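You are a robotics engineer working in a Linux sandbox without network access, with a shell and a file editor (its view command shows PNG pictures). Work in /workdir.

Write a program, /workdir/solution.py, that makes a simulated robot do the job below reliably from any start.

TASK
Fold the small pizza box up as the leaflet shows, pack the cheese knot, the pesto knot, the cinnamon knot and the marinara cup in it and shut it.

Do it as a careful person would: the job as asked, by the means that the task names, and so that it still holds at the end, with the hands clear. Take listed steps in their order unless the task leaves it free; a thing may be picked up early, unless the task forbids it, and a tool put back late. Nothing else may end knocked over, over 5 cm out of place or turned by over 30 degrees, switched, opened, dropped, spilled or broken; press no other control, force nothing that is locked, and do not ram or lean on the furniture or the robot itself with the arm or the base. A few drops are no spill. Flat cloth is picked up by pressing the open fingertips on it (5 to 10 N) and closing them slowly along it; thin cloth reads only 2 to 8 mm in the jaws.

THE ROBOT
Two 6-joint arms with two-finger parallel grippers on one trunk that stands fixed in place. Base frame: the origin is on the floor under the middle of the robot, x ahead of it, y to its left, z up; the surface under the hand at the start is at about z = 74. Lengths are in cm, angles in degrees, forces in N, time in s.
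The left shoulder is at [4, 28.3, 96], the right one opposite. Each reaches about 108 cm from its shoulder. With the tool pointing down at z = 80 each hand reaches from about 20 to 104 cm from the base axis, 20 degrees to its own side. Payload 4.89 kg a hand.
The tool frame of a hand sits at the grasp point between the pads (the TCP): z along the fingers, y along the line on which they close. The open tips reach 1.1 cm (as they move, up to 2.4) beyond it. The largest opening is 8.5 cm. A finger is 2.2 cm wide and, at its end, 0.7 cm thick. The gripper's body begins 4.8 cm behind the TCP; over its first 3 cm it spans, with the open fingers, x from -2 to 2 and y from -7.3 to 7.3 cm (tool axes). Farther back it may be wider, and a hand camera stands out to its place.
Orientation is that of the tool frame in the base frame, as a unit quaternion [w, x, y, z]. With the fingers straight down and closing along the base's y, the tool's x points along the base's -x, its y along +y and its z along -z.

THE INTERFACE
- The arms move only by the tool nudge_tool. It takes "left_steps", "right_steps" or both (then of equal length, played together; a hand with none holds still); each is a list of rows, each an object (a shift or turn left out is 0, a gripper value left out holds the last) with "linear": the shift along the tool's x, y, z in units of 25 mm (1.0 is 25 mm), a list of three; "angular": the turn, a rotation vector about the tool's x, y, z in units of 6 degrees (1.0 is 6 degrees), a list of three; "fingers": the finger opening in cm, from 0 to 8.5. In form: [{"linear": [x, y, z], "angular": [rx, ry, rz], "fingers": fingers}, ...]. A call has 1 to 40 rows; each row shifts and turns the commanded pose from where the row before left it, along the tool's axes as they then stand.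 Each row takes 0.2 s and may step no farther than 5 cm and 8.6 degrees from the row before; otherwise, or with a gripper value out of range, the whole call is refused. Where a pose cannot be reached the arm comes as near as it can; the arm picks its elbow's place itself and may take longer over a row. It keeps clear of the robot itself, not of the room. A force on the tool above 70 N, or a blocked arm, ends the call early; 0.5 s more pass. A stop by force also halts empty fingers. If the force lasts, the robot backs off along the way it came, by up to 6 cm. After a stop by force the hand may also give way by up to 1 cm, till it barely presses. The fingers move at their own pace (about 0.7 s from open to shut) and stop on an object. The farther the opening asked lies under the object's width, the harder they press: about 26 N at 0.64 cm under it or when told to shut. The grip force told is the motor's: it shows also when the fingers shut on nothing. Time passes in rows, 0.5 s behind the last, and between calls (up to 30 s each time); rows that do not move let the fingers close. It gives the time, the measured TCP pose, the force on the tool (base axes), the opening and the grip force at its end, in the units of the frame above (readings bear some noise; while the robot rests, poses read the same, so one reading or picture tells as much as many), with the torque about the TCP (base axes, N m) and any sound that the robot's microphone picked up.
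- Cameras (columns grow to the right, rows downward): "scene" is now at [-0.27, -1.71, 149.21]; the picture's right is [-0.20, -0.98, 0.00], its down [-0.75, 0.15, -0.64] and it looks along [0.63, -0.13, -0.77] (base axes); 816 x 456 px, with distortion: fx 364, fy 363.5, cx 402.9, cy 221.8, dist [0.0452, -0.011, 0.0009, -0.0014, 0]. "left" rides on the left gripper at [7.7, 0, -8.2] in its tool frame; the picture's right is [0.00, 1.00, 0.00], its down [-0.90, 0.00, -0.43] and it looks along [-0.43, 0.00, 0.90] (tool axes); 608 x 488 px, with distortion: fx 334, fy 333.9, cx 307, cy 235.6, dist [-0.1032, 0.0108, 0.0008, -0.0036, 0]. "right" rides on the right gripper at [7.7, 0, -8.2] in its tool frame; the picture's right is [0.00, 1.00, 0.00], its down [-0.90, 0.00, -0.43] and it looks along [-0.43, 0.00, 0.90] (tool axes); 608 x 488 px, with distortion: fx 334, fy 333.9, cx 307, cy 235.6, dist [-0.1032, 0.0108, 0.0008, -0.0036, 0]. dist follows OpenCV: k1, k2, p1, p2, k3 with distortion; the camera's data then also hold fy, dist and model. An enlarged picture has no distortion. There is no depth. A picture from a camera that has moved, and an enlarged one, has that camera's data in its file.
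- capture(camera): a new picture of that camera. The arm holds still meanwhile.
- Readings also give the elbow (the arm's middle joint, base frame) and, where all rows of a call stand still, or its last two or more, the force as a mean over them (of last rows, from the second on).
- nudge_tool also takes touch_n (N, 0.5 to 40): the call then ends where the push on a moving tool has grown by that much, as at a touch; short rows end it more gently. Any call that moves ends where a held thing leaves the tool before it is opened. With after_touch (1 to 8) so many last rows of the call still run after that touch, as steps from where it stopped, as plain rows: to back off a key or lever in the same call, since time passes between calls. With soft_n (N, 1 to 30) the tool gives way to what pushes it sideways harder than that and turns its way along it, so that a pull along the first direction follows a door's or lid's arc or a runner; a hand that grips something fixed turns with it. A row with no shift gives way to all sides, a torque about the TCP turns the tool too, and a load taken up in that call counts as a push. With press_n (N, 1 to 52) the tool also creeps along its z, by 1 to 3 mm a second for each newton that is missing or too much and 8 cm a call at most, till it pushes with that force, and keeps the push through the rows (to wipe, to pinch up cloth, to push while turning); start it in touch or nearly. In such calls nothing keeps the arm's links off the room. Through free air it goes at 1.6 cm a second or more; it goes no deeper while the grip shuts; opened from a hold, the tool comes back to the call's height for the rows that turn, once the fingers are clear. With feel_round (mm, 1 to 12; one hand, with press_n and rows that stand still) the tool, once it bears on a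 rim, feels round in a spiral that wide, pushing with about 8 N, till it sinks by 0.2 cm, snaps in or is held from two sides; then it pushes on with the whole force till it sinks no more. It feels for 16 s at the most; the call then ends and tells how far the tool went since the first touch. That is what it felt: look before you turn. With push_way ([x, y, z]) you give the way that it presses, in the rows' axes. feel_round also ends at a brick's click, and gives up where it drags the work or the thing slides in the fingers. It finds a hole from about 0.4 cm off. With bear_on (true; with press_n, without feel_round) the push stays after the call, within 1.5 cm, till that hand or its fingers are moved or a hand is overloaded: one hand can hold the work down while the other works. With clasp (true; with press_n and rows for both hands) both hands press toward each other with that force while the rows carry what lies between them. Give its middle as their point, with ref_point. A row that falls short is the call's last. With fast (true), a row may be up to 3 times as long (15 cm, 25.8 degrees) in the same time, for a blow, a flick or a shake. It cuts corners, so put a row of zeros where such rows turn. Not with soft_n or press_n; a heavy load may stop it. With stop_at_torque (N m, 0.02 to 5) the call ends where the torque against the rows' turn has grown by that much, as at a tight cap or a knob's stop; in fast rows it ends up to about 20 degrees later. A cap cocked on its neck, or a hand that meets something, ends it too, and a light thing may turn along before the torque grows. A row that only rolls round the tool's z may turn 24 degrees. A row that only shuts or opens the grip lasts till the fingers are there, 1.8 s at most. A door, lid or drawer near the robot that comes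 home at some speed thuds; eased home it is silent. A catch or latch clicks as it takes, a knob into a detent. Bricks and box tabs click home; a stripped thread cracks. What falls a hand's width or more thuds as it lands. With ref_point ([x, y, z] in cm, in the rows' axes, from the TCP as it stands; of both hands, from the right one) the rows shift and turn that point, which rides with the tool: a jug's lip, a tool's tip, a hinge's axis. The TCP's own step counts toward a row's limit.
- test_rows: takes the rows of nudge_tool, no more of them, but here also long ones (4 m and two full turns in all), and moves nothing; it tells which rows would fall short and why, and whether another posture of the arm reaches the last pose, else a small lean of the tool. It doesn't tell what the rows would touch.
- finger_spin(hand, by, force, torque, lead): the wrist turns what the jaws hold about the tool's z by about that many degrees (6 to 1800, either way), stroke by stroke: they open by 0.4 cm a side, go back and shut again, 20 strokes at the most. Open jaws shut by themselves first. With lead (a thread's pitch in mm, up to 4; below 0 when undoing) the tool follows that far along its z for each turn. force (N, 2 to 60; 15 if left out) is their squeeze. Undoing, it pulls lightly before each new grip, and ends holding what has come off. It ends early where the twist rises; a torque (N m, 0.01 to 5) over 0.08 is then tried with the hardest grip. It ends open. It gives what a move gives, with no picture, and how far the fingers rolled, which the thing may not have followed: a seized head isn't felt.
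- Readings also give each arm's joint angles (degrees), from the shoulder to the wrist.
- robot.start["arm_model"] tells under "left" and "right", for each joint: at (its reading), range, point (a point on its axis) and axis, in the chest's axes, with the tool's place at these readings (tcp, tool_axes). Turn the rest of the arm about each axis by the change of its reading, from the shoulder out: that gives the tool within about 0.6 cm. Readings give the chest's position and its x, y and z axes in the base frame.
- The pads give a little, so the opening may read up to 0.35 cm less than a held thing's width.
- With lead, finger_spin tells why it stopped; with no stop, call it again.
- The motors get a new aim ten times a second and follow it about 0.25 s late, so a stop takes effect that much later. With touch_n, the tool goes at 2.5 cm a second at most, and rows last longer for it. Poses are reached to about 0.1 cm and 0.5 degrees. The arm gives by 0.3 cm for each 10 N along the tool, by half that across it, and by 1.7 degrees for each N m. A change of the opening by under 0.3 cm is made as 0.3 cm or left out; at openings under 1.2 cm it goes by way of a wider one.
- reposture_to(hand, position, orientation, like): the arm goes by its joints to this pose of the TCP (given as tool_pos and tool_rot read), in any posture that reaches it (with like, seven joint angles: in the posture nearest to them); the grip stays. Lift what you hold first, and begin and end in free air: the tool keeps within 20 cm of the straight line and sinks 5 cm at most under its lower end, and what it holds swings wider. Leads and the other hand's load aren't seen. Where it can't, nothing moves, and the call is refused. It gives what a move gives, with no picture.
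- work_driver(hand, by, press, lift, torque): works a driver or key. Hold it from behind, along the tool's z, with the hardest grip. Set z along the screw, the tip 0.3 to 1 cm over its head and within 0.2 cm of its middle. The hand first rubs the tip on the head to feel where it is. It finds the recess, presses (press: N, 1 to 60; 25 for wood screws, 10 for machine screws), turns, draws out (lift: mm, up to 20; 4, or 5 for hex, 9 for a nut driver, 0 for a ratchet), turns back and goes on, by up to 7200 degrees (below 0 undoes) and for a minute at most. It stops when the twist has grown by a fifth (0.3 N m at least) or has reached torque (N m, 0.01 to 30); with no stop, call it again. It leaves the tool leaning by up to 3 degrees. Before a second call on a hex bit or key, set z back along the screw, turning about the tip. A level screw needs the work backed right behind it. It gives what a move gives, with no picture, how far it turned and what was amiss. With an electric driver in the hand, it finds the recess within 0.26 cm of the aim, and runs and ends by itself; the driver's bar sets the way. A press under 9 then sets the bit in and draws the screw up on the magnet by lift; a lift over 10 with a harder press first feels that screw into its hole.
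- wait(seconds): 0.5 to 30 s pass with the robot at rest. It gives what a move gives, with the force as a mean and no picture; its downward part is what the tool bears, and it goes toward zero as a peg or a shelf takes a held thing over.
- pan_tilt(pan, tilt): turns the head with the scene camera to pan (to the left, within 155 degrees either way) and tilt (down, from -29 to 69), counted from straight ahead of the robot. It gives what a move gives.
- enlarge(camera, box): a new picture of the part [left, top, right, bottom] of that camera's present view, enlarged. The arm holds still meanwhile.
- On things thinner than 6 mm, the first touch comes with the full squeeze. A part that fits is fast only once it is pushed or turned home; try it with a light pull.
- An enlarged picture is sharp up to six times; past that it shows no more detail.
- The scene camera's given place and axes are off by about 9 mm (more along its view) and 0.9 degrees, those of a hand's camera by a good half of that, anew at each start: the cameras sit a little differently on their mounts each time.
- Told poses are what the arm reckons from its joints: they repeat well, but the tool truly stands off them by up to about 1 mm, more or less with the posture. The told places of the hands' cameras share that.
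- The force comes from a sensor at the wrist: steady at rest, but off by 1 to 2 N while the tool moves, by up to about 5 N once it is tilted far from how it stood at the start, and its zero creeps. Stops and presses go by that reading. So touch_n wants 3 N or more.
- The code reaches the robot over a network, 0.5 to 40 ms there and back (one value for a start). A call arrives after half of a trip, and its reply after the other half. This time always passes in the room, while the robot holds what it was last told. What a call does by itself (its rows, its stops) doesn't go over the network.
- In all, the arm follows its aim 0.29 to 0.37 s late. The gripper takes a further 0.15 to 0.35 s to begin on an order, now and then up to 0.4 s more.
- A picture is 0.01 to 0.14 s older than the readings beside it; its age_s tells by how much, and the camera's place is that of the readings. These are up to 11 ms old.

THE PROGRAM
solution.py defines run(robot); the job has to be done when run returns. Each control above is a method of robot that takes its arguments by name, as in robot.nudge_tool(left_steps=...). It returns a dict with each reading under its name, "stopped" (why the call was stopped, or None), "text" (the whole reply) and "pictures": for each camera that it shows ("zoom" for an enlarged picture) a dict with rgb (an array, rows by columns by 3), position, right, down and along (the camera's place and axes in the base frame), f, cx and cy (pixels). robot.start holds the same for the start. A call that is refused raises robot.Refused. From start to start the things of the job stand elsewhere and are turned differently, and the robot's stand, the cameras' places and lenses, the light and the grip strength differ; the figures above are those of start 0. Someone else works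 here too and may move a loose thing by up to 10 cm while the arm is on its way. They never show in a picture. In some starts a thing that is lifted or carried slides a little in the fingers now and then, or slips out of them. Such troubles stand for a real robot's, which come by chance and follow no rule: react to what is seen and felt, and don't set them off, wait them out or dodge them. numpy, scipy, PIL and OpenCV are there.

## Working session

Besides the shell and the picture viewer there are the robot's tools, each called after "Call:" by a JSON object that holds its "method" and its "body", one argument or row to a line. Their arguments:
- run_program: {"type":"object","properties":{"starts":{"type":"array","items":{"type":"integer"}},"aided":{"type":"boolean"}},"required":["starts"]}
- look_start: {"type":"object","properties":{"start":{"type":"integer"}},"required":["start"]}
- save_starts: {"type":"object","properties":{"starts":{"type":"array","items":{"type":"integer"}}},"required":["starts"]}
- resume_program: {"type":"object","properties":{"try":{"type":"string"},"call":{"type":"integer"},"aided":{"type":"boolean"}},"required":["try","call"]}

Start 0 reads:
clock: 0.0
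left_tool_pos: [57.27, 20.83, 107.13]
left_tool_rot: [0.0, 0.001, 1.0, 0.0]
left_force: [0.0, 0.0, 0.0]
left_torque: [0.0, 0.0, 0.0]
left_opening: 8.52
left_grasp_force: 0.0
left_joint angles: [8.5, 7.1, 0.0, 93.0, 100.1, 90.0, 8.4]
left_elbow: [11.1, 40.5, 138.2]
right_tool_pos: [52.38, -20.05, 107.61]
right_tool_rot: [0.0, 0.001, 1.0, 0.0]
right_force: [0.0, 0.0, 0.0]
right_torque: [0.0, 0.0, 0.0]
right_opening: 8.52
right_grasp_force: 0.1
right_joint angles: [10.2, 1.2, 0.0, 98.6, 99.8, 90.0, 10.3]
right_elbow: [6.8, -41.12, 138.51]
chest position: [0.0, -0.0, 95.99]
chest axes: [[1.0, 0.0, 0.0], [0.0, 1.0, 0.0], [0.0, 0.0, 1.0]]
head pan, tilt: [-11.6, 50.2]
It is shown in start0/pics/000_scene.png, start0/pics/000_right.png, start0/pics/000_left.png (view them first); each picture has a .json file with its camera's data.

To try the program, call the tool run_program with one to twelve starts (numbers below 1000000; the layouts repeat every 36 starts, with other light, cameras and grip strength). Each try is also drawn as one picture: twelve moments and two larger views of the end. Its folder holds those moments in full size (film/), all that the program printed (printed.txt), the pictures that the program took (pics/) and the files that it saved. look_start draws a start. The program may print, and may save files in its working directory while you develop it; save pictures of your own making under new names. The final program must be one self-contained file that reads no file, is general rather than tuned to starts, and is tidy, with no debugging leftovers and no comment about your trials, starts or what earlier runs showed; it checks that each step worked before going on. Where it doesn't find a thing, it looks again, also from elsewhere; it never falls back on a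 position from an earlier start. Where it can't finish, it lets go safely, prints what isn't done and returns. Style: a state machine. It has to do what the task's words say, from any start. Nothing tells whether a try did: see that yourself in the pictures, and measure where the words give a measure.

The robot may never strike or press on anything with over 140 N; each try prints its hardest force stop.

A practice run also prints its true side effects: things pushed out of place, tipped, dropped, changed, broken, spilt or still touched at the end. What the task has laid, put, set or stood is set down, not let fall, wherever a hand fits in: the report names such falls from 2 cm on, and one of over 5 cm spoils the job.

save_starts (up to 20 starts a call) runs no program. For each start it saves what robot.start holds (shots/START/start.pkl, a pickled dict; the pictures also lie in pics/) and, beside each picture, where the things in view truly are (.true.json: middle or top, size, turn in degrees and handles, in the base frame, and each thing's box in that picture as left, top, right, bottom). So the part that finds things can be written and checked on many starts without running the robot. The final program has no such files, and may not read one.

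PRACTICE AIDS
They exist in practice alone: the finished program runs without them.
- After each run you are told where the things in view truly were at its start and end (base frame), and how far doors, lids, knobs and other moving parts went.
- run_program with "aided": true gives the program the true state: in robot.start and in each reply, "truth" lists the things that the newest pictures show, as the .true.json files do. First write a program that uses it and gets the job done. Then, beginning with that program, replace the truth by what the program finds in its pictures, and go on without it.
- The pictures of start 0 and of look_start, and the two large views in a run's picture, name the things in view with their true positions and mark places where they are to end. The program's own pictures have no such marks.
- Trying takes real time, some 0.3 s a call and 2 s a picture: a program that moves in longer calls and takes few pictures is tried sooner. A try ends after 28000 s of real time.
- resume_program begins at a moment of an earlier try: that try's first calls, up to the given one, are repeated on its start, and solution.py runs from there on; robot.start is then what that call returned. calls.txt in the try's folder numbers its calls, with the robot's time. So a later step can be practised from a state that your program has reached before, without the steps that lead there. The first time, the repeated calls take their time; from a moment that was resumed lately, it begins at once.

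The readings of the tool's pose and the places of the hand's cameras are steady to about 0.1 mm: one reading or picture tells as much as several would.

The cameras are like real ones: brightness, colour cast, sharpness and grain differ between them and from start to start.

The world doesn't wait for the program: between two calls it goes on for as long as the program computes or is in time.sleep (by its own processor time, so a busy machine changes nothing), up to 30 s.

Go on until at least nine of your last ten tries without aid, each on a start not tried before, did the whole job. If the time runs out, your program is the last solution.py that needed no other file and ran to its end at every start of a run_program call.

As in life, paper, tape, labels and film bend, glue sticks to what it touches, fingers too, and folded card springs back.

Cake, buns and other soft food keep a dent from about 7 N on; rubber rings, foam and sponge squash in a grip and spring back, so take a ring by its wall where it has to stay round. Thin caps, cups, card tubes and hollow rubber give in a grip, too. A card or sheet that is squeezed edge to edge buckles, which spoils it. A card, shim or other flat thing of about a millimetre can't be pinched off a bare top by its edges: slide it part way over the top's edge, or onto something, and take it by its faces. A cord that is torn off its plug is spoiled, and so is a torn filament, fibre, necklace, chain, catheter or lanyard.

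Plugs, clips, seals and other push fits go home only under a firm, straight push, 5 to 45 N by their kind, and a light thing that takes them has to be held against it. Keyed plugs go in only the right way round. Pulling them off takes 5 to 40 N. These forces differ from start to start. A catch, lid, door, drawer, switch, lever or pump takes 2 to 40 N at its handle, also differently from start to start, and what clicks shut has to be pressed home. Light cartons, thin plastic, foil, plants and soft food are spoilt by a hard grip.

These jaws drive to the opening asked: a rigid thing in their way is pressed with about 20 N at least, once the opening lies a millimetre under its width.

```bash
cd /workdir; ls -laR . | head -50; cat start0/pics/*.json; nproc; free -g; python3 -c "import cv2, scipy, numpy; print(cv2.__version__, scipy.__version__, numpy.__version__)"
```

```text
.:
total 16
drwxr-xr-x  4 agent agent 4096 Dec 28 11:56 .
drwxr-xr-x 22 root  root  4096 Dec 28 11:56 ..
drwxr-xr-x  2 agent agent 4096 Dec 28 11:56 pics
drwxr-xr-x  3 agent agent 4096 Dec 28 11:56 start0

./pics:
total 8
drwxr-xr-x 2 agent agent 4096 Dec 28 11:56 .
drwxr-xr-x 4 agent agent 4096 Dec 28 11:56 ..

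./start0:
total 12
drwxr-xr-x 3 agent agent 4096 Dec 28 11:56 .
drwxr-xr-x 4 agent agent 4096 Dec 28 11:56 ..
drwxr-xr-x 2 agent agent 4096 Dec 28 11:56 pics

./start0/pics:
total 1424
drwxr-xr-x 2 agent agent   4096 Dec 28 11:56 .
drwxr-xr-x 3 agent agent   4096 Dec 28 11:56 ..
-rw-r--r-- 1 agent agent    269 Jan  1  1970 000_left.json
-rw-r--r-- 1 agent agent 457819 Jan  1  1970 000_left.png
-rw-r--r-- 1 agent agent    274 Jan  1  1970 000_right.json
-rw-r--r-- 1 agent agent 377897 Jan  1  1970 000_right.png
-rw-r--r-- 1 agent agent    275 Jan  1  1970 000_scene.json
-rw-r--r-- 1 agent agent 595836 Jan  1  1970 000_scene.png
{"position": [49.57, 20.79, 115.34], "right": [-0.0001, 1.0, 0.0001], "down": [0.9025, 0.0, 0.4307], "along": [0.4307, 0.0001, -0.9025], "f": 334.0, "cx": 307.0, "cy": 235.6, "fy": 333.9, "dist": [-0.1032, 0.0108, 0.0008, -0.0036, 0], "model": "radial", "age_s": 0.035}{"position": [44.68, -20.09, 115.69], "right": [0.0004, 1.0, -0.0017], "down": [0.9024, 0.0004, 0.4309], "along": [0.4309, -0.0017, -0.9023], "f": 334.0, "cx": 307.0, "cy": 235.6, "fy": 333.9, "dist": [-0.1032, 0.0108, 0.0008, -0.0036, 0], "model": "radial", "age_s": 0.046}{"position": [-0.27, -1.71, 149.21], "right": [-0.2016, -0.9795, 0.0], "down": [-0.7524, 0.1549, -0.6403], "along": [0.6271, -0.1291, -0.7681], "f": 364.0, "cx": 402.9, "cy": 221.8, "fy": 363.5, "dist": [0.0452, -0.011, 0.0009, -0.0014, 0], "model": "radial", "age_s": 0.041}2
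               total        used        free      shared  buff/cache   available
Mem:               3           0           3           0           0           3
Swap:              0           0           0
4.12.0 1.16.1 2.3.5
```

View /workdir/start0/pics/000_scene.png

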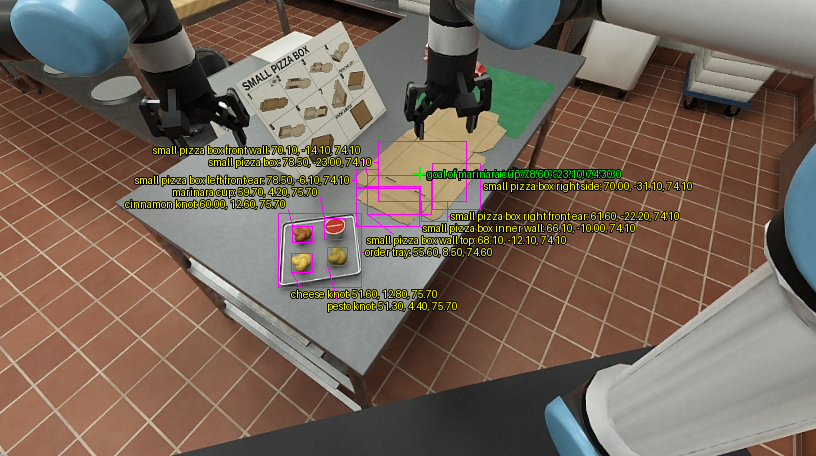

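View /workdir/start0/pics/000_right.png

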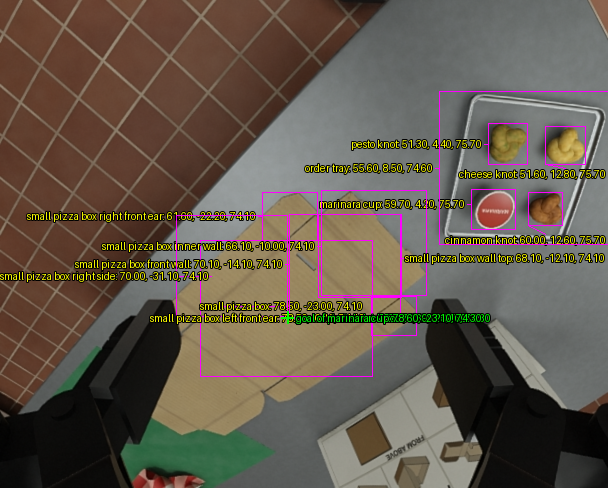

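View /workdir/start0/pics/000_left.png

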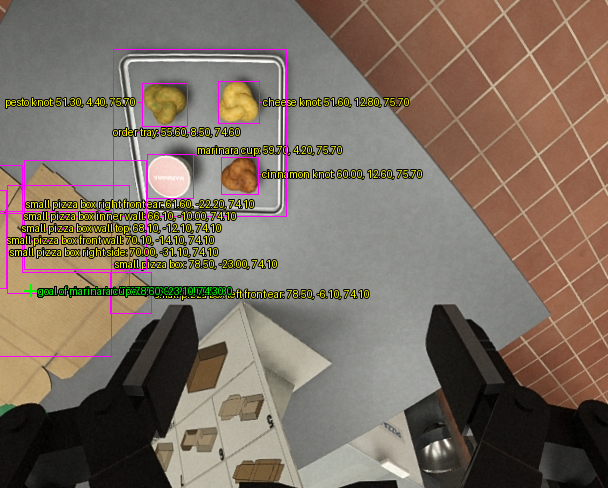

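Call:
{"method": "save_starts", "body": {
  "starts": [0,1,2,3,4,5,6,7,8,9,10,11,12,13,14,15,16,17,18,19]
}}

```text
shots/0: start.pkl, pics/000_scene.true.json, pics/000_right.true.json, pics/000_left.true.json
shots/1: start.pkl, pics/000_scene.true.json, pics/000_right.true.json, pics/000_left.true.json
shots/2: start.pkl, pics/000_scene.true.json, pics/000_right.true.json, pics/000_left.true.json
shots/3: start.pkl, pics/000_scene.true.json, pics/000_right.true.json, pics/000_left.true.json
shots/4: start.pkl, pics/000_scene.true.json, pics/000_right.true.json, pics/000_left.true.json
shots/5: start.pkl, pics/000_scene.true.json, pics/000_right.true.json, pics/000_left.true.json
shots/6: start.pkl, pics/000_scene.true.json, pics/000_right.true.json, pics/000_left.true.json
shots/7: start.pkl, pics/000_scene.true.json, pics/000_right.true.json, pics/000_left.true.json
shots/8: start.pkl, pics/000_scene.true.json, pics/000_right.true.json, pics/000_left.true.json
shots/9: start.pkl, pics/000_scene.true.json, pics/000_right.true.json, pics/000_left.true.json
shots/10: start.pkl, pics/000_scene.true.json, pics/000_right.true.json, pics/000_left.true.json
shots/11: start.pkl, pics/000_scene.true.json, pics/000_right.true.json, pics/000_left.true.json
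shots/12: start.pkl, pics/000_scene.true.json, pics/000_right.true.json, pics/000_left.true.json
shots/13: start.pkl, pics/000_scene.true.json, pics/000_right.true.json, pics/000_left.true.json
shots/14: start.pkl, pics/000_scene.true.json, pics/000_right.true.json, pics/000_left.true.json
shots/15: start.pkl, pics/000_scene.true.json, pics/000_right.true.json, pics/000_left.true.json
shots/16: start.pkl, pics/000_scene.true.json, pics/000_right.true.json, pics/000_left.true.json
shots/17: start.pkl, pics/000_scene.true.json, pics/000_right.true.json, pics/000_left.true.json
shots/18: start.pkl, pics/000_scene.true.json, pics/000_right.true.json, pics/000_left.true.json
shots/19: start.pkl, pics/000_scene.true.json, pics/000_right.true.json, pics/000_left.true.json
```

```bash
cd /workdir; ls -R shots | head -40; cat shots/0/pics/*scene*.true.json
```

```text
shots:
0
1
10
11
12
13
14
15
16
17
18
19
2
3
4
5
6
7
8
9

shots/0:
pics
start.pkl

shots/0/pics:
000_left.json
000_left.png
000_left.true.json
000_right.json
000_right.png
000_right.true.json
000_scene.json
000_scene.png
000_scene.true.json

shots/1:
pics
start.pkl
{"time_s": 0.0, "things": [{"name": "small pizza box", "centre": [78.5, -23.0, 74.1], "size": [18.3, 19.3, 0.3], "yaw": -136.0, "tilt": 0, "foot_top_z": [74.0, 74.3], "box": [378, 141, 466, 201]}, {"name": "cheese knot", "centre": [51.6, 12.8, 75.7], "size": [4.8, 4.6, 2.7], "yaw": -92.0, "tilt": 0, "foot_top_z": [74.4, 77.1], "box": [291, 253, 312, 272]}, {"name": "small pizza box inside", "top": [78.6, -23.1, 74.3], "size": [15.6, 15.6], "yaw": -136.0}, {"name": "pesto knot", "centre": [51.3, 4.4, 75.7], "size": [4.8, 4.6, 2.7], "yaw": -42.0, "tilt": 0, "foot_top_z": [74.4, 77.1], "box": [327, 247, 347, 265]}, {"name": "cinnamon knot", "centre": [60.0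, 12.6, 75.7], "size": [4.8, 4.6, 2.7], "yaw": 8.0, "tilt": 0, "foot_top_z": [74.4, 77.1], "box": [292, 226, 312, 242]}, {"name": "marinara cup", "centre": [59.7, 4.2, 75.7], "size": [5.2, 5.2, 2.7], "yaw": -92.0, "tilt": 0, "foot_top_z": [74.4, 77.1], "box": [324, 218, 345, 239]}, {"name": "small pizza box right front ear", "centre": [61.6, -22.2, 74.1], "handles": [[60.3, -20.3, 74.1]], "moves": "turns", "axis": [0.72, 0.69, 0.0], "pivot": [63.6, -24.4, 74.1], "now": -0.0, "shut_open": [90.0, 0.0], "box": [421, 201, 447, 221]}, {"name": "order tray", "centre": [55.6, 8.5, 74.6], "size": [19.0, 19.0, 1.2], "yaw": -92.0, "tilt": 0, "foot_top_z": [74.0, 75.2], "box": [278, 213, 361, 287]}, {"name": "small pizza box inner wall", "centre": [66.1, -10.0, 74.1], "handles": [[64.9, -8.8, 74.1]], "moves": "turns", "axis": [0.72, 0.69, 0.0], "pivot": [67.9, -11.8, 74.1], "now": 0.0, "shut_open": [90.0, 0.0], "box": [356, 188, 419, 226]}, {"name": "small pizza box wall top", "centre": [68.1, -12.1, 74.1], "moves": "turns", "axis": [0.72, 0.69, 0.0], "pivot": [68.3, -12.3, 74.1], "now": -0.0, "shut_open": [90.0, 0.0], "box": [367, 186, 420, 214]}, {"name": "small pizza box front wall", "centre": [70.1, -14.1, 74.1], "moves": "turns", "axis": [0.72, 0.69, 0.0], "pivot": [71.8, -16.0, 74.1], "now": -0.0, "shut_open": [90.0, 0.0], "box": [367, 175, 431, 214]}, {"name": "small pizza box right side", "centre": [70.0, -31.1, 74.1], "moves": "turns", "axis": [-0.69, 0.72, 0.0], "pivot": [71.9, -29.3, 74.1], "now": 0.0, "shut_open": [90.0, 0.0], "box": [432, 163, 480, 209]}, {"name": "small pizza box left front ear", "centre": [78.5, -6.1, 74.1], "handles": [[76.2, -5.1, 74.1]], "moves": "turns", "axis": [0.72, 0.69, 0.0], "pivot": [80.6, -8.1, 74.1], "now": -0.0, "shut_open": [90.0, 0.0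], "box": [356, 169, 378, 187]}]}
```

Call:
{"method": "save_starts", "body": {
  "starts": [20,21,22,23,24,25,26,27,28,29,30,31,32,33,34,35]
}}

```text
shots/20: start.pkl, pics/000_scene.true.json, pics/000_right.true.json, pics/000_left.true.json
shots/21: start.pkl, pics/000_scene.true.json, pics/000_right.true.json, pics/000_left.true.json
shots/22: start.pkl, pics/000_scene.true.json, pics/000_right.true.json, pics/000_left.true.json
shots/23: start.pkl, pics/000_scene.true.json, pics/000_right.true.json, pics/000_left.true.json
shots/24: start.pkl, pics/000_scene.true.json, pics/000_right.true.json, pics/000_left.true.json
shots/25: start.pkl, pics/000_scene.true.json, pics/000_right.true.json, pics/000_left.true.json
shots/26: start.pkl, pics/000_scene.true.json, pics/000_right.true.json, pics/000_left.true.json
shots/27: start.pkl, pics/000_scene.true.json, pics/000_right.true.json, pics/000_left.true.json
shots/28: start.pkl, pics/000_scene.true.json, pics/000_right.true.json, pics/000_left.true.json
shots/29: start.pkl, pics/000_scene.true.json, pics/000_right.true.json, pics/000_left.true.json
shots/30: start.pkl, pics/000_scene.true.json, pics/000_right.true.json, pics/000_left.true.json
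shots/31: start.pkl, pics/000_scene.true.json, pics/000_right.true.json, pics/000_left.true.json
shots/32: start.pkl, pics/000_scene.true.json, pics/000_right.true.json, pics/000_left.true.json
shots/33: start.pkl, pics/000_scene.true.json, pics/000_right.true.json, pics/000_left.true.json
shots/34: start.pkl, pics/000_scene.true.json, pics/000_right.true.json, pics/000_left.true.json
shots/35: start.pkl, pics/000_scene.true.json, pics/000_right.true.json, pics/000_left.true.json
```

```bash
cd /workdir; cat > show_true.py <<'E'
import json,glob,sys,pickle
for s in range(36):
    T={}
    for c in ['scene','left','right']:
        try:
            for t in json.load(open(f'shots/{s}/pics/000_{c}.true.json'))['things']: T[t['name']]=t
        except Exception as e: pass
    if not T: continue
    b=T.get('small pizza box'); tr=T.get('order tray')
    print(s,b['centre'],b['size'],b['yaw'],'tray',tr['centre'],tr['yaw'],tr['size'], T['marinara cup']['size'], T['cheese knot']['size'], T['small pizza box inside']['size'], len(T))
names=set()
for f in glob.glob('shots/*/pics/*.true.json'):
    for t in json.load(open(f))['things']: names.add(t['name'])
print(names)
d=pickle.load(open('shots/0/start.pkl','rb'))
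for k,v in d.items():
    if k!='pictures': print(k,v)
print({k:(v if k!='rgb' else v.shape) for k,v in d['pictures']['scene'].items()})
E
python3 show_true.py
```

```text
0 [78.5, -23.0, 74.1] [18.3, 19.3, 0.3] -136.0 tray [55.6, 8.5, 74.6] -92.0 [19.0, 19.0, 1.2] [5.2, 5.2, 2.7] [4.8, 4.6, 2.7] [15.6, 15.6] 13
1 [83.0, -19.7, 74.1] [18.3, 19.3, 0.3] -171.0 tray [61.6, 10.0, 74.6] 1.0 [19.0, 19.0, 1.2] [5.2, 5.2, 2.7] [4.8, 4.6, 2.7] [15.6, 15.6] 16
2 [48.3, -68.1, 74.1] [18.3, 19.3, 0.3] -137.0 tray [53.6, -15.1, 74.6] -138.0 [19.0, 19.0, 1.2] [5.2, 5.2, 2.7] [4.8, 4.6, 2.7] [15.6, 15.6] 16
3 [47.9, -57.4, 74.1] [18.3, 19.3, 0.3] 162.0 tray [38.9, -13.2, 74.6] -98.0 [19.0, 19.0, 1.2] [5.2, 5.2, 2.7] [4.8, 4.6, 2.7] [15.6, 15.6] 16
4 [79.4, -19.2, 74.1] [18.3, 19.3, 0.3] 178.0 tray [75.8, 16.7, 74.6] 6.0 [19.0, 19.0, 1.2] [5.2, 5.2, 2.7] [4.8, 4.6, 2.7] [15.6, 15.6] 16Traceback (most recent call last):
  File "/workdir/show_true.py", line 10, in <module>
    print(s,b['centre'],b['size'],b['yaw'],'tray',tr['centre'],tr['yaw'],tr['size'], T['marinara cup']['size'], T['cheese knot']['size'], T['small pizza box inside']['size'], len(T))
                                                  ~~^^^^^^^^^^
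TypeError: 'NoneType' object is not subscriptable
```

```bash
cd /workdir; cat > show_true.py <<'E'
import json,glob,sys,pickle
for s in range(36):
    T={}
    for c in ['scene','left','right']:
        try:
            for t in json.load(open(f'shots/{s}/pics/000_{c}.true.json'))['things']: T[t['name']]=t
        except Exception as e: pass
    if not T: continue
    g=lambda n,k: T[n].get(k) if n in T else None
    d=pickle.load(open(f'shots/{s}/start.pkl','rb'))
    print(s,g('small pizza box','centre'),g('small pizza box','size'),g('small pizza box','yaw'),'tray',g('order tray','centre'),g('order tray','yaw'),len(T), d['left_tool_pos'],d['right_tool_pos'])
names=set()
for f in glob.glob('shots/*/pics/*.true.json'):
    for t in json.load(open(f))['things']: names.add(t['name'])
print(names)
d=pickle.load(open('shots/0/start.pkl','rb'))
for k,v in d.items():
    if k!='pictures': print(k,v)
print({k:(v if k!='rgb' else v.shape) for k,v in d['pictures']['scene'].items()})
E
python3 show_true.py; python3 - <<'E'
from PIL import Image
for k in range(3):
    W=Image.new('RGB',(816*3*2//3,456*4*2//3))
    for i in range(12):
        im=Image.open(f'/workdir/shots/{k*12+i}/pics/000_scene.png').resize((544,304))
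        W.paste(im,((i%3)*544,(i//3)*304))
    W.save(f'/workdir/pics/m{k}.png')
E
```

```text
0 [78.5, -23.0, 74.1] [18.3, 19.3, 0.3] -136.0 tray [55.6, 8.5, 74.6] -92.0 13 [57.27, 20.83, 107.13] [52.38, -20.05, 107.61]
1 [83.0, -19.7, 74.1] [18.3, 19.3, 0.3] -171.0 tray [61.6, 10.0, 74.6] 1.0 16 [53.14, 17.84, 106.52] [66.05, -39.05, 105.28]
2 [48.3, -68.1, 74.1] [18.3, 19.3, 0.3] -137.0 tray [53.6, -15.1, 74.6] -138.0 16 [56.03, -1.45, 99.31] [40.43, -57.09, 102.57]
3 [47.9, -57.4, 74.1] [18.3, 19.3, 0.3] 162.0 tray [38.9, -13.2, 74.6] -98.0 16 [46.7, -8.29, 97.6] [51.87, -55.35, 99.85]
4 [79.4, -19.2, 74.1] [18.3, 19.3, 0.3] 178.0 tray [75.8, 16.7, 74.6] 6.0 16 [51.64, 21.83, 106.52] [62.02, -18.71, 106.11]
5 [78.0, -23.2, 74.1] [18.3, 19.3, 0.3] 166.0 tray None None 16 [53.77, 26.15, 105.53] [55.1, -25.35, 102.42]
6 [71.8, -9.4, 74.1] [18.3, 19.3, 0.3] -118.0 tray [49.2, 17.5, 74.6] -73.0 16 [58.24, 28.91, 103.16] [54.21, -14.05, 99.09]
7 [50.4, -53.0, 74.1] [18.3, 19.3, 0.3] -170.0 tray None None 16 [46.6, -8.8, 107.47] [43.52, -58.24, 101.63]
8 [70.2, -12.4, 74.1] [18.3, 19.3, 0.3] -145.0 tray [58.4, 23.5, 74.6] -161.0 16 [71.47, 34.63, 100.79] [60.07, -12.94, 104.18]
9 [36.6, -57.8, 74.1] [18.3, 19.3, 0.3] -178.0 tray [43.8, -18.9, 74.6] 156.0 16 [47.25, -3.96, 99.44] [50.35, -54.93, 105.89]
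10 [48.9, -48.4, 74.1] [18.3, 19.3, 0.3] 162.0 tray [41.4, -17.4, 74.6] 12.0 16 [55.47, -8.04, 98.36] [44.68, -55.44, 99.2]
11 [81.4, -4.7, 74.1] [18.3, 19.3, 0.3] -159.0 tray [54.9, 22.9, 74.6] 148.0 15 [57.08, 37.05, 99.0] [59.93, -9.08, 105.78]
12 [75.9, -18.8, 74.1] [18.3, 19.3, 0.3] -127.0 tray [49.3, 24.7, 74.6] -57.0 14 [64.57, 42.51, 106.67] [51.73, -21.56, 104.48]
13 [72.6, -3.1, 74.1] [18.3, 19.3, 0.3] -162.0 tray [55.5, 30.7, 74.6] 111.0 16 [48.71, 47.58, 98.35] [55.65, -6.13, 103.78]
14 [71.6, -19.1, 74.1] [18.3, 19.3, 0.3] -123.0 tray [53.1, 14.0, 74.6] 100.0 16 [67.59, 35.44, 98.75] [52.99, -18.31, 101.05]
15 [76.8, -21.5, 74.1] [18.3, 19.3, 0.3] -164.0 tray [55.5, 17.1, 74.6] -135.0 13 [63.67, 29.88, 107.09] [50.46, -24.35, 107.95]
16 [75.9, -4.1, 74.1] [18.3, 19.3, 0.3] -156.0 tray [43.0, 17.2, 74.6] -86.0 16 [56.76, 35.61, 102.4] [55.67, -6.55, 103.36]
17 [44.5, -56.4, 74.1] [18.3, 19.3, 0.3] 164.0 tray None None 16 [55.99, -2.88, 99.8] [45.22, -63.3, 99.06]
18 [71.1, -18.8, 74.1] [18.3, 19.3, 0.3] -153.0 tray [45.5, 5.1, 74.6] -24.0 16 [61.76, 20.66, 104.57] [50.49, -24.27, 106.64]
19 [75.5, -29.1, 74.1] [18.3, 19.3, 0.3] -160.0 tray [47.9, -0.2, 74.6] 153.0 16 [61.37, 12.23, 102.09] [54.93, -32.64, 102.78]
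20 [76.0, -2.1, 74.1] [18.3, 19.3, 0.3] -152.0 tray [54.1, 29.9, 74.6] 71.0 16 [54.9, 44.04, 103.69] [55.6, -6.28, 99.88]
21 [74.6, -23.5, 74.1] [18.3, 19.3, 0.3] -175.0 tray [72.6, 17.3, 74.6] -113.0 16 [61.57, 29.29, 99.63] [59.56, -21.93, 97.49]
22 [76.4, -19.9, 74.1] [18.3, 19.3, 0.3] -128.0 tray [53.1, 8.9, 74.6] -158.0 16 [56.86, 22.64, 101.52] [62.84, -29.34, 99.52]
23 [68.5, -23.8, 74.1] [18.3, 19.3, 0.3] 165.0 tray [80.3, 13.3, 74.6] -139.0 16 [60.73, 29.3, 98.69] [60.26, -26.41, 106.86]
24 [73.1, -15.2, 74.1] [18.3, 19.3, 0.3] -143.0 tray [58.2, 17.2, 74.6] 143.0 16 [67.26, 28.61, 103.69] [71.47, -29.16, 97.96]
25 [81.5, -0.8, 74.1] [18.3, 19.3, 0.3] -160.0 tray [58.3, 24.4, 74.6] -11.0 14 [46.36, 38.54, 105.72] [60.61, -11.57, 106.68]
26 [82.4, -22.7, 74.1] [18.3, 19.3, 0.3] -157.0 tray [59.2, 14.3, 74.6] -50.0 16 [58.09, 22.43, 102.65] [59.5, -24.86, 100.2]
27 [71.4, -18.3, 74.1] [18.3, 19.3, 0.3] -161.0 tray [54.2, 12.7, 74.6] 53.0 16 [65.48, 30.11, 102.27] [63.66, -25.07, 104.89]
28 [75.1, -15.4, 74.1] [18.3, 19.3, 0.3] -157.0 tray [48.1, 11.2, 74.6] 105.0 16 [55.57, 26.08, 98.67] [67.3, -31.58, 107.33]
29 [86.1, -20.6, 74.1] [18.3, 19.3, 0.3] 43.0 tray [43.7, 19.4, 74.6] -51.0 15 [60.25, 24.58, 101.33] [53.3, -17.33, 107.58]
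30 [44.9, -64.5, 74.1] [18.3, 19.3, 0.3] -171.0 tray [42.9, -15.8, 74.6] 33.0 16 [55.37, -8.71, 100.01] [39.89, -46.17, 104.49]
31 [39.2, -57.2, 74.1] [18.3, 19.3, 0.3] 158.0 tray [52.4, -16.1, 74.6] 101.0 16 [46.66, -8.48, 101.33] [41.85, -54.4, 107.6]
32 [74.3, -23.3, 74.1] [18.3, 19.3, 0.3] -143.0 tray [54.2, 18.1, 74.6] 41.0 14 [60.13, 36.61, 106.8] [54.2, -14.39, 106.92]
33 [70.7, -5.2, 74.1] [18.3, 19.3, 0.3] -128.0 tray None None 16 [67.72, 42.21, 101.24] [55.37, -8.79, 99.32]
34 [70.1, -21.1, 74.1] [18.3, 19.3, 0.3] -146.0 tray None None 16 [67.16, 41.81, 104.38] [69.61, -28.16, 100.5]
35 [77.0, -2.7, 74.1] [18.3, 19.3, 0.3] -150.0 tray [47.1, 29.4, 74.6] -126.0 16 [54.54, 52.06, 107.0] [56.02, -0.16, 103.79]
{'small pizza box left front ear', 'small pizza box wall top', 'small pizza box right front ear', 'small pizza box lid', 'small pizza box right back ear', 'small pizza box right lid wing', 'small pizza box right side', 'small pizza box lid flap', 'order tray', 'pesto knot', 'cheese knot', 'marinara cup', 'small pizza box left lid wing', 'small pizza box left side', 'small pizza box inside', 'small pizza box back wall', 'box leaflet', 'small pizza box inner wall', 'small pizza box', 'small pizza box left back ear', 'cinnamon knot', 'small pizza box front wall'}
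stopped None
text clock: 0.0
left_tool_pos: [57.27, 20.83, 107.13]
left_tool_rot: [0.0, 0.001, 1.0, 0.0]
left_force: [0.0, 0.0, 0.0]
left_torque: [0.0, 0.0, 0.0]
left_opening: 8.52
left_grasp_force: 0.0
left_joint angles: [8.5, 7.1, 0.0, 93.0, 100.1, 90.0, 8.4]
left_elbow: [11.1, 40.5, 138.2]
right_tool_pos: [52.38, -20.05, 107.61]
right_tool_rot: [0.0, 0.001, 1.0, 0.0]
right_force: [0.0, 0.0, 0.0]
right_torque: [0.0, 0.0, 0.0]
right_opening: 8.52
right_grasp_force: 0.1
right_joint angles: [10.2, 1.2, 0.0, 98.6, 99.8, 90.0, 10.3]
right_elbow: [6.8, -41.12, 138.51]
chest position: [0.0, -0.0, 95.99]
chest axes: [[1.0, 0.0, 0.0], [0.0, 1.0, 0.0], [0.0, 0.0, 1.0]]
head pan, tilt: [-11.6, 50.2]
clock 0.0
left_tool_pos [57.27, 20.83, 107.13]
left_tool_rot [0.0, 0.001, 1.0, 0.0]
left_force [0.0, 0.0, 0.0]
left_torque [0.0, 0.0, 0.0]
left_opening 8.52
left_grasp_force 0.0
left_joint angles [8.5, 7.1, 0.0, 93.0, 100.1, 90.0, 8.4]
left_elbow [11.1, 40.5, 138.2]
right_tool_pos [52.38, -20.05, 107.61]
right_tool_rot [0.0, 0.001, 1.0, 0.0]
right_force [0.0, 0.0, 0.0]
right_torque [0.0, 0.0, 0.0]
right_opening 8.52
right_grasp_force 0.1
right_joint angles [10.2, 1.2, 0.0, 98.6, 99.8, 90.0, 10.3]
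right_elbow [6.8, -41.12, 138.51]
chest position [0.0, -0.0, 95.99]
chest axes [[1.0, 0.0, 0.0], [0.0, 1.0, 0.0], [0.0, 0.0, 1.0]]
head pan, tilt [-11.6, 50.2]
arm_model {'left': {'at': [8.49, 7.07, 0.0, 93.0, 100.06, 90.05, 8.44], 'range': [[-170.0, 170.0], [-95.0, 112.0], [0.0, 0.0], [2.0, 164.0], [-66.0, 273.0], [-170.0, 170.0], [-175.0, 175.0]], 'point': [[6.0, 42.0, 0.0], [3.96, 28.35, 0.0], [3.96, 28.35, 0.0], [11.07, 40.53, 42.18], [49.25, 34.84, 35.32], [47.37, 22.28, 35.32], [57.26, 20.81, 25.32]], 'axis': [[0.0, 0.0, -1.0], [0.1476, 0.989, 0.0], [0.0, 0.0, 0.0], [0.1476, 0.989, 0.0], [-0.1476, -0.989, 0.0], [0.989, -0.1476, -0.0002], [0.0001, -0.0009, 1.0]], 'slides': [False, False, False, False, False, False, False], 'tcp': [57.26, 20.82, 11.11], 'tool_axes': [[-1.0, 0.0009, 0.0001], [0.0009, 1.0, 0.0009], [-0.0001, 0.0009, -1.0]]}, 'right': {'at': [10.21, 1.25, 0.0, 98.58, 99.83, 90.02, 10.28], 'range': [[-170.0, 170.0], [-95.0, 112.0], [0.0, 0.0], [2.0, 164.0], [-66.0, 273.0], [-170.0, 170.0], [-175.0, 175.0]], 'point': [[6.0, -42.0, 0.0], [3.55, -28.42, 0.0], [3.55, -28.42, 0.0], [6.79, -41.15, 42.49], [44.8, -34.3, 35.8], [42.55, -21.8, 35.8], [52.39, -20.03, 25.8]], 'axis': [[0.0, 0.0, 1.0], [-0.1773, 0.9842, 0.0], [0.0, 0.0, 0.0], [-0.1773, 0.9842, 0.0], [0.1773, -0.9842, 0.0], [-0.9842, -0.1773, 0.0], [0.0001, -0.0004, -1.0]], 'slides': [False, False, False, False, False, False, False], 'tcp': [52.39, -20.04, 11.59], 'tool_axes': [[-1.0, 0.0012, -0.0001], [0.0012, 1.0, -0.0004], [0.0001, -0.0004, -1.0]]}}
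{'position': array([ -0.27,  -1.71, 149.21]), 'right': array([-0.2016, -0.9795,  0.    ]), 'down': array([-0.7524,  0.1549, -0.6403]), 'along': array([ 0.6271, -0.1291, -0.7681]), 'f': 364.0, 'cx': 402.9, 'cy': 221.8, 'fy': 363.5, 'dist': array([ 0.0452, -0.011 ,  0.0009, -0.0014,  0.    ]), 'model': 'radial', 'age_s': 0.041, 'rgb': (456, 816, 3)}
```

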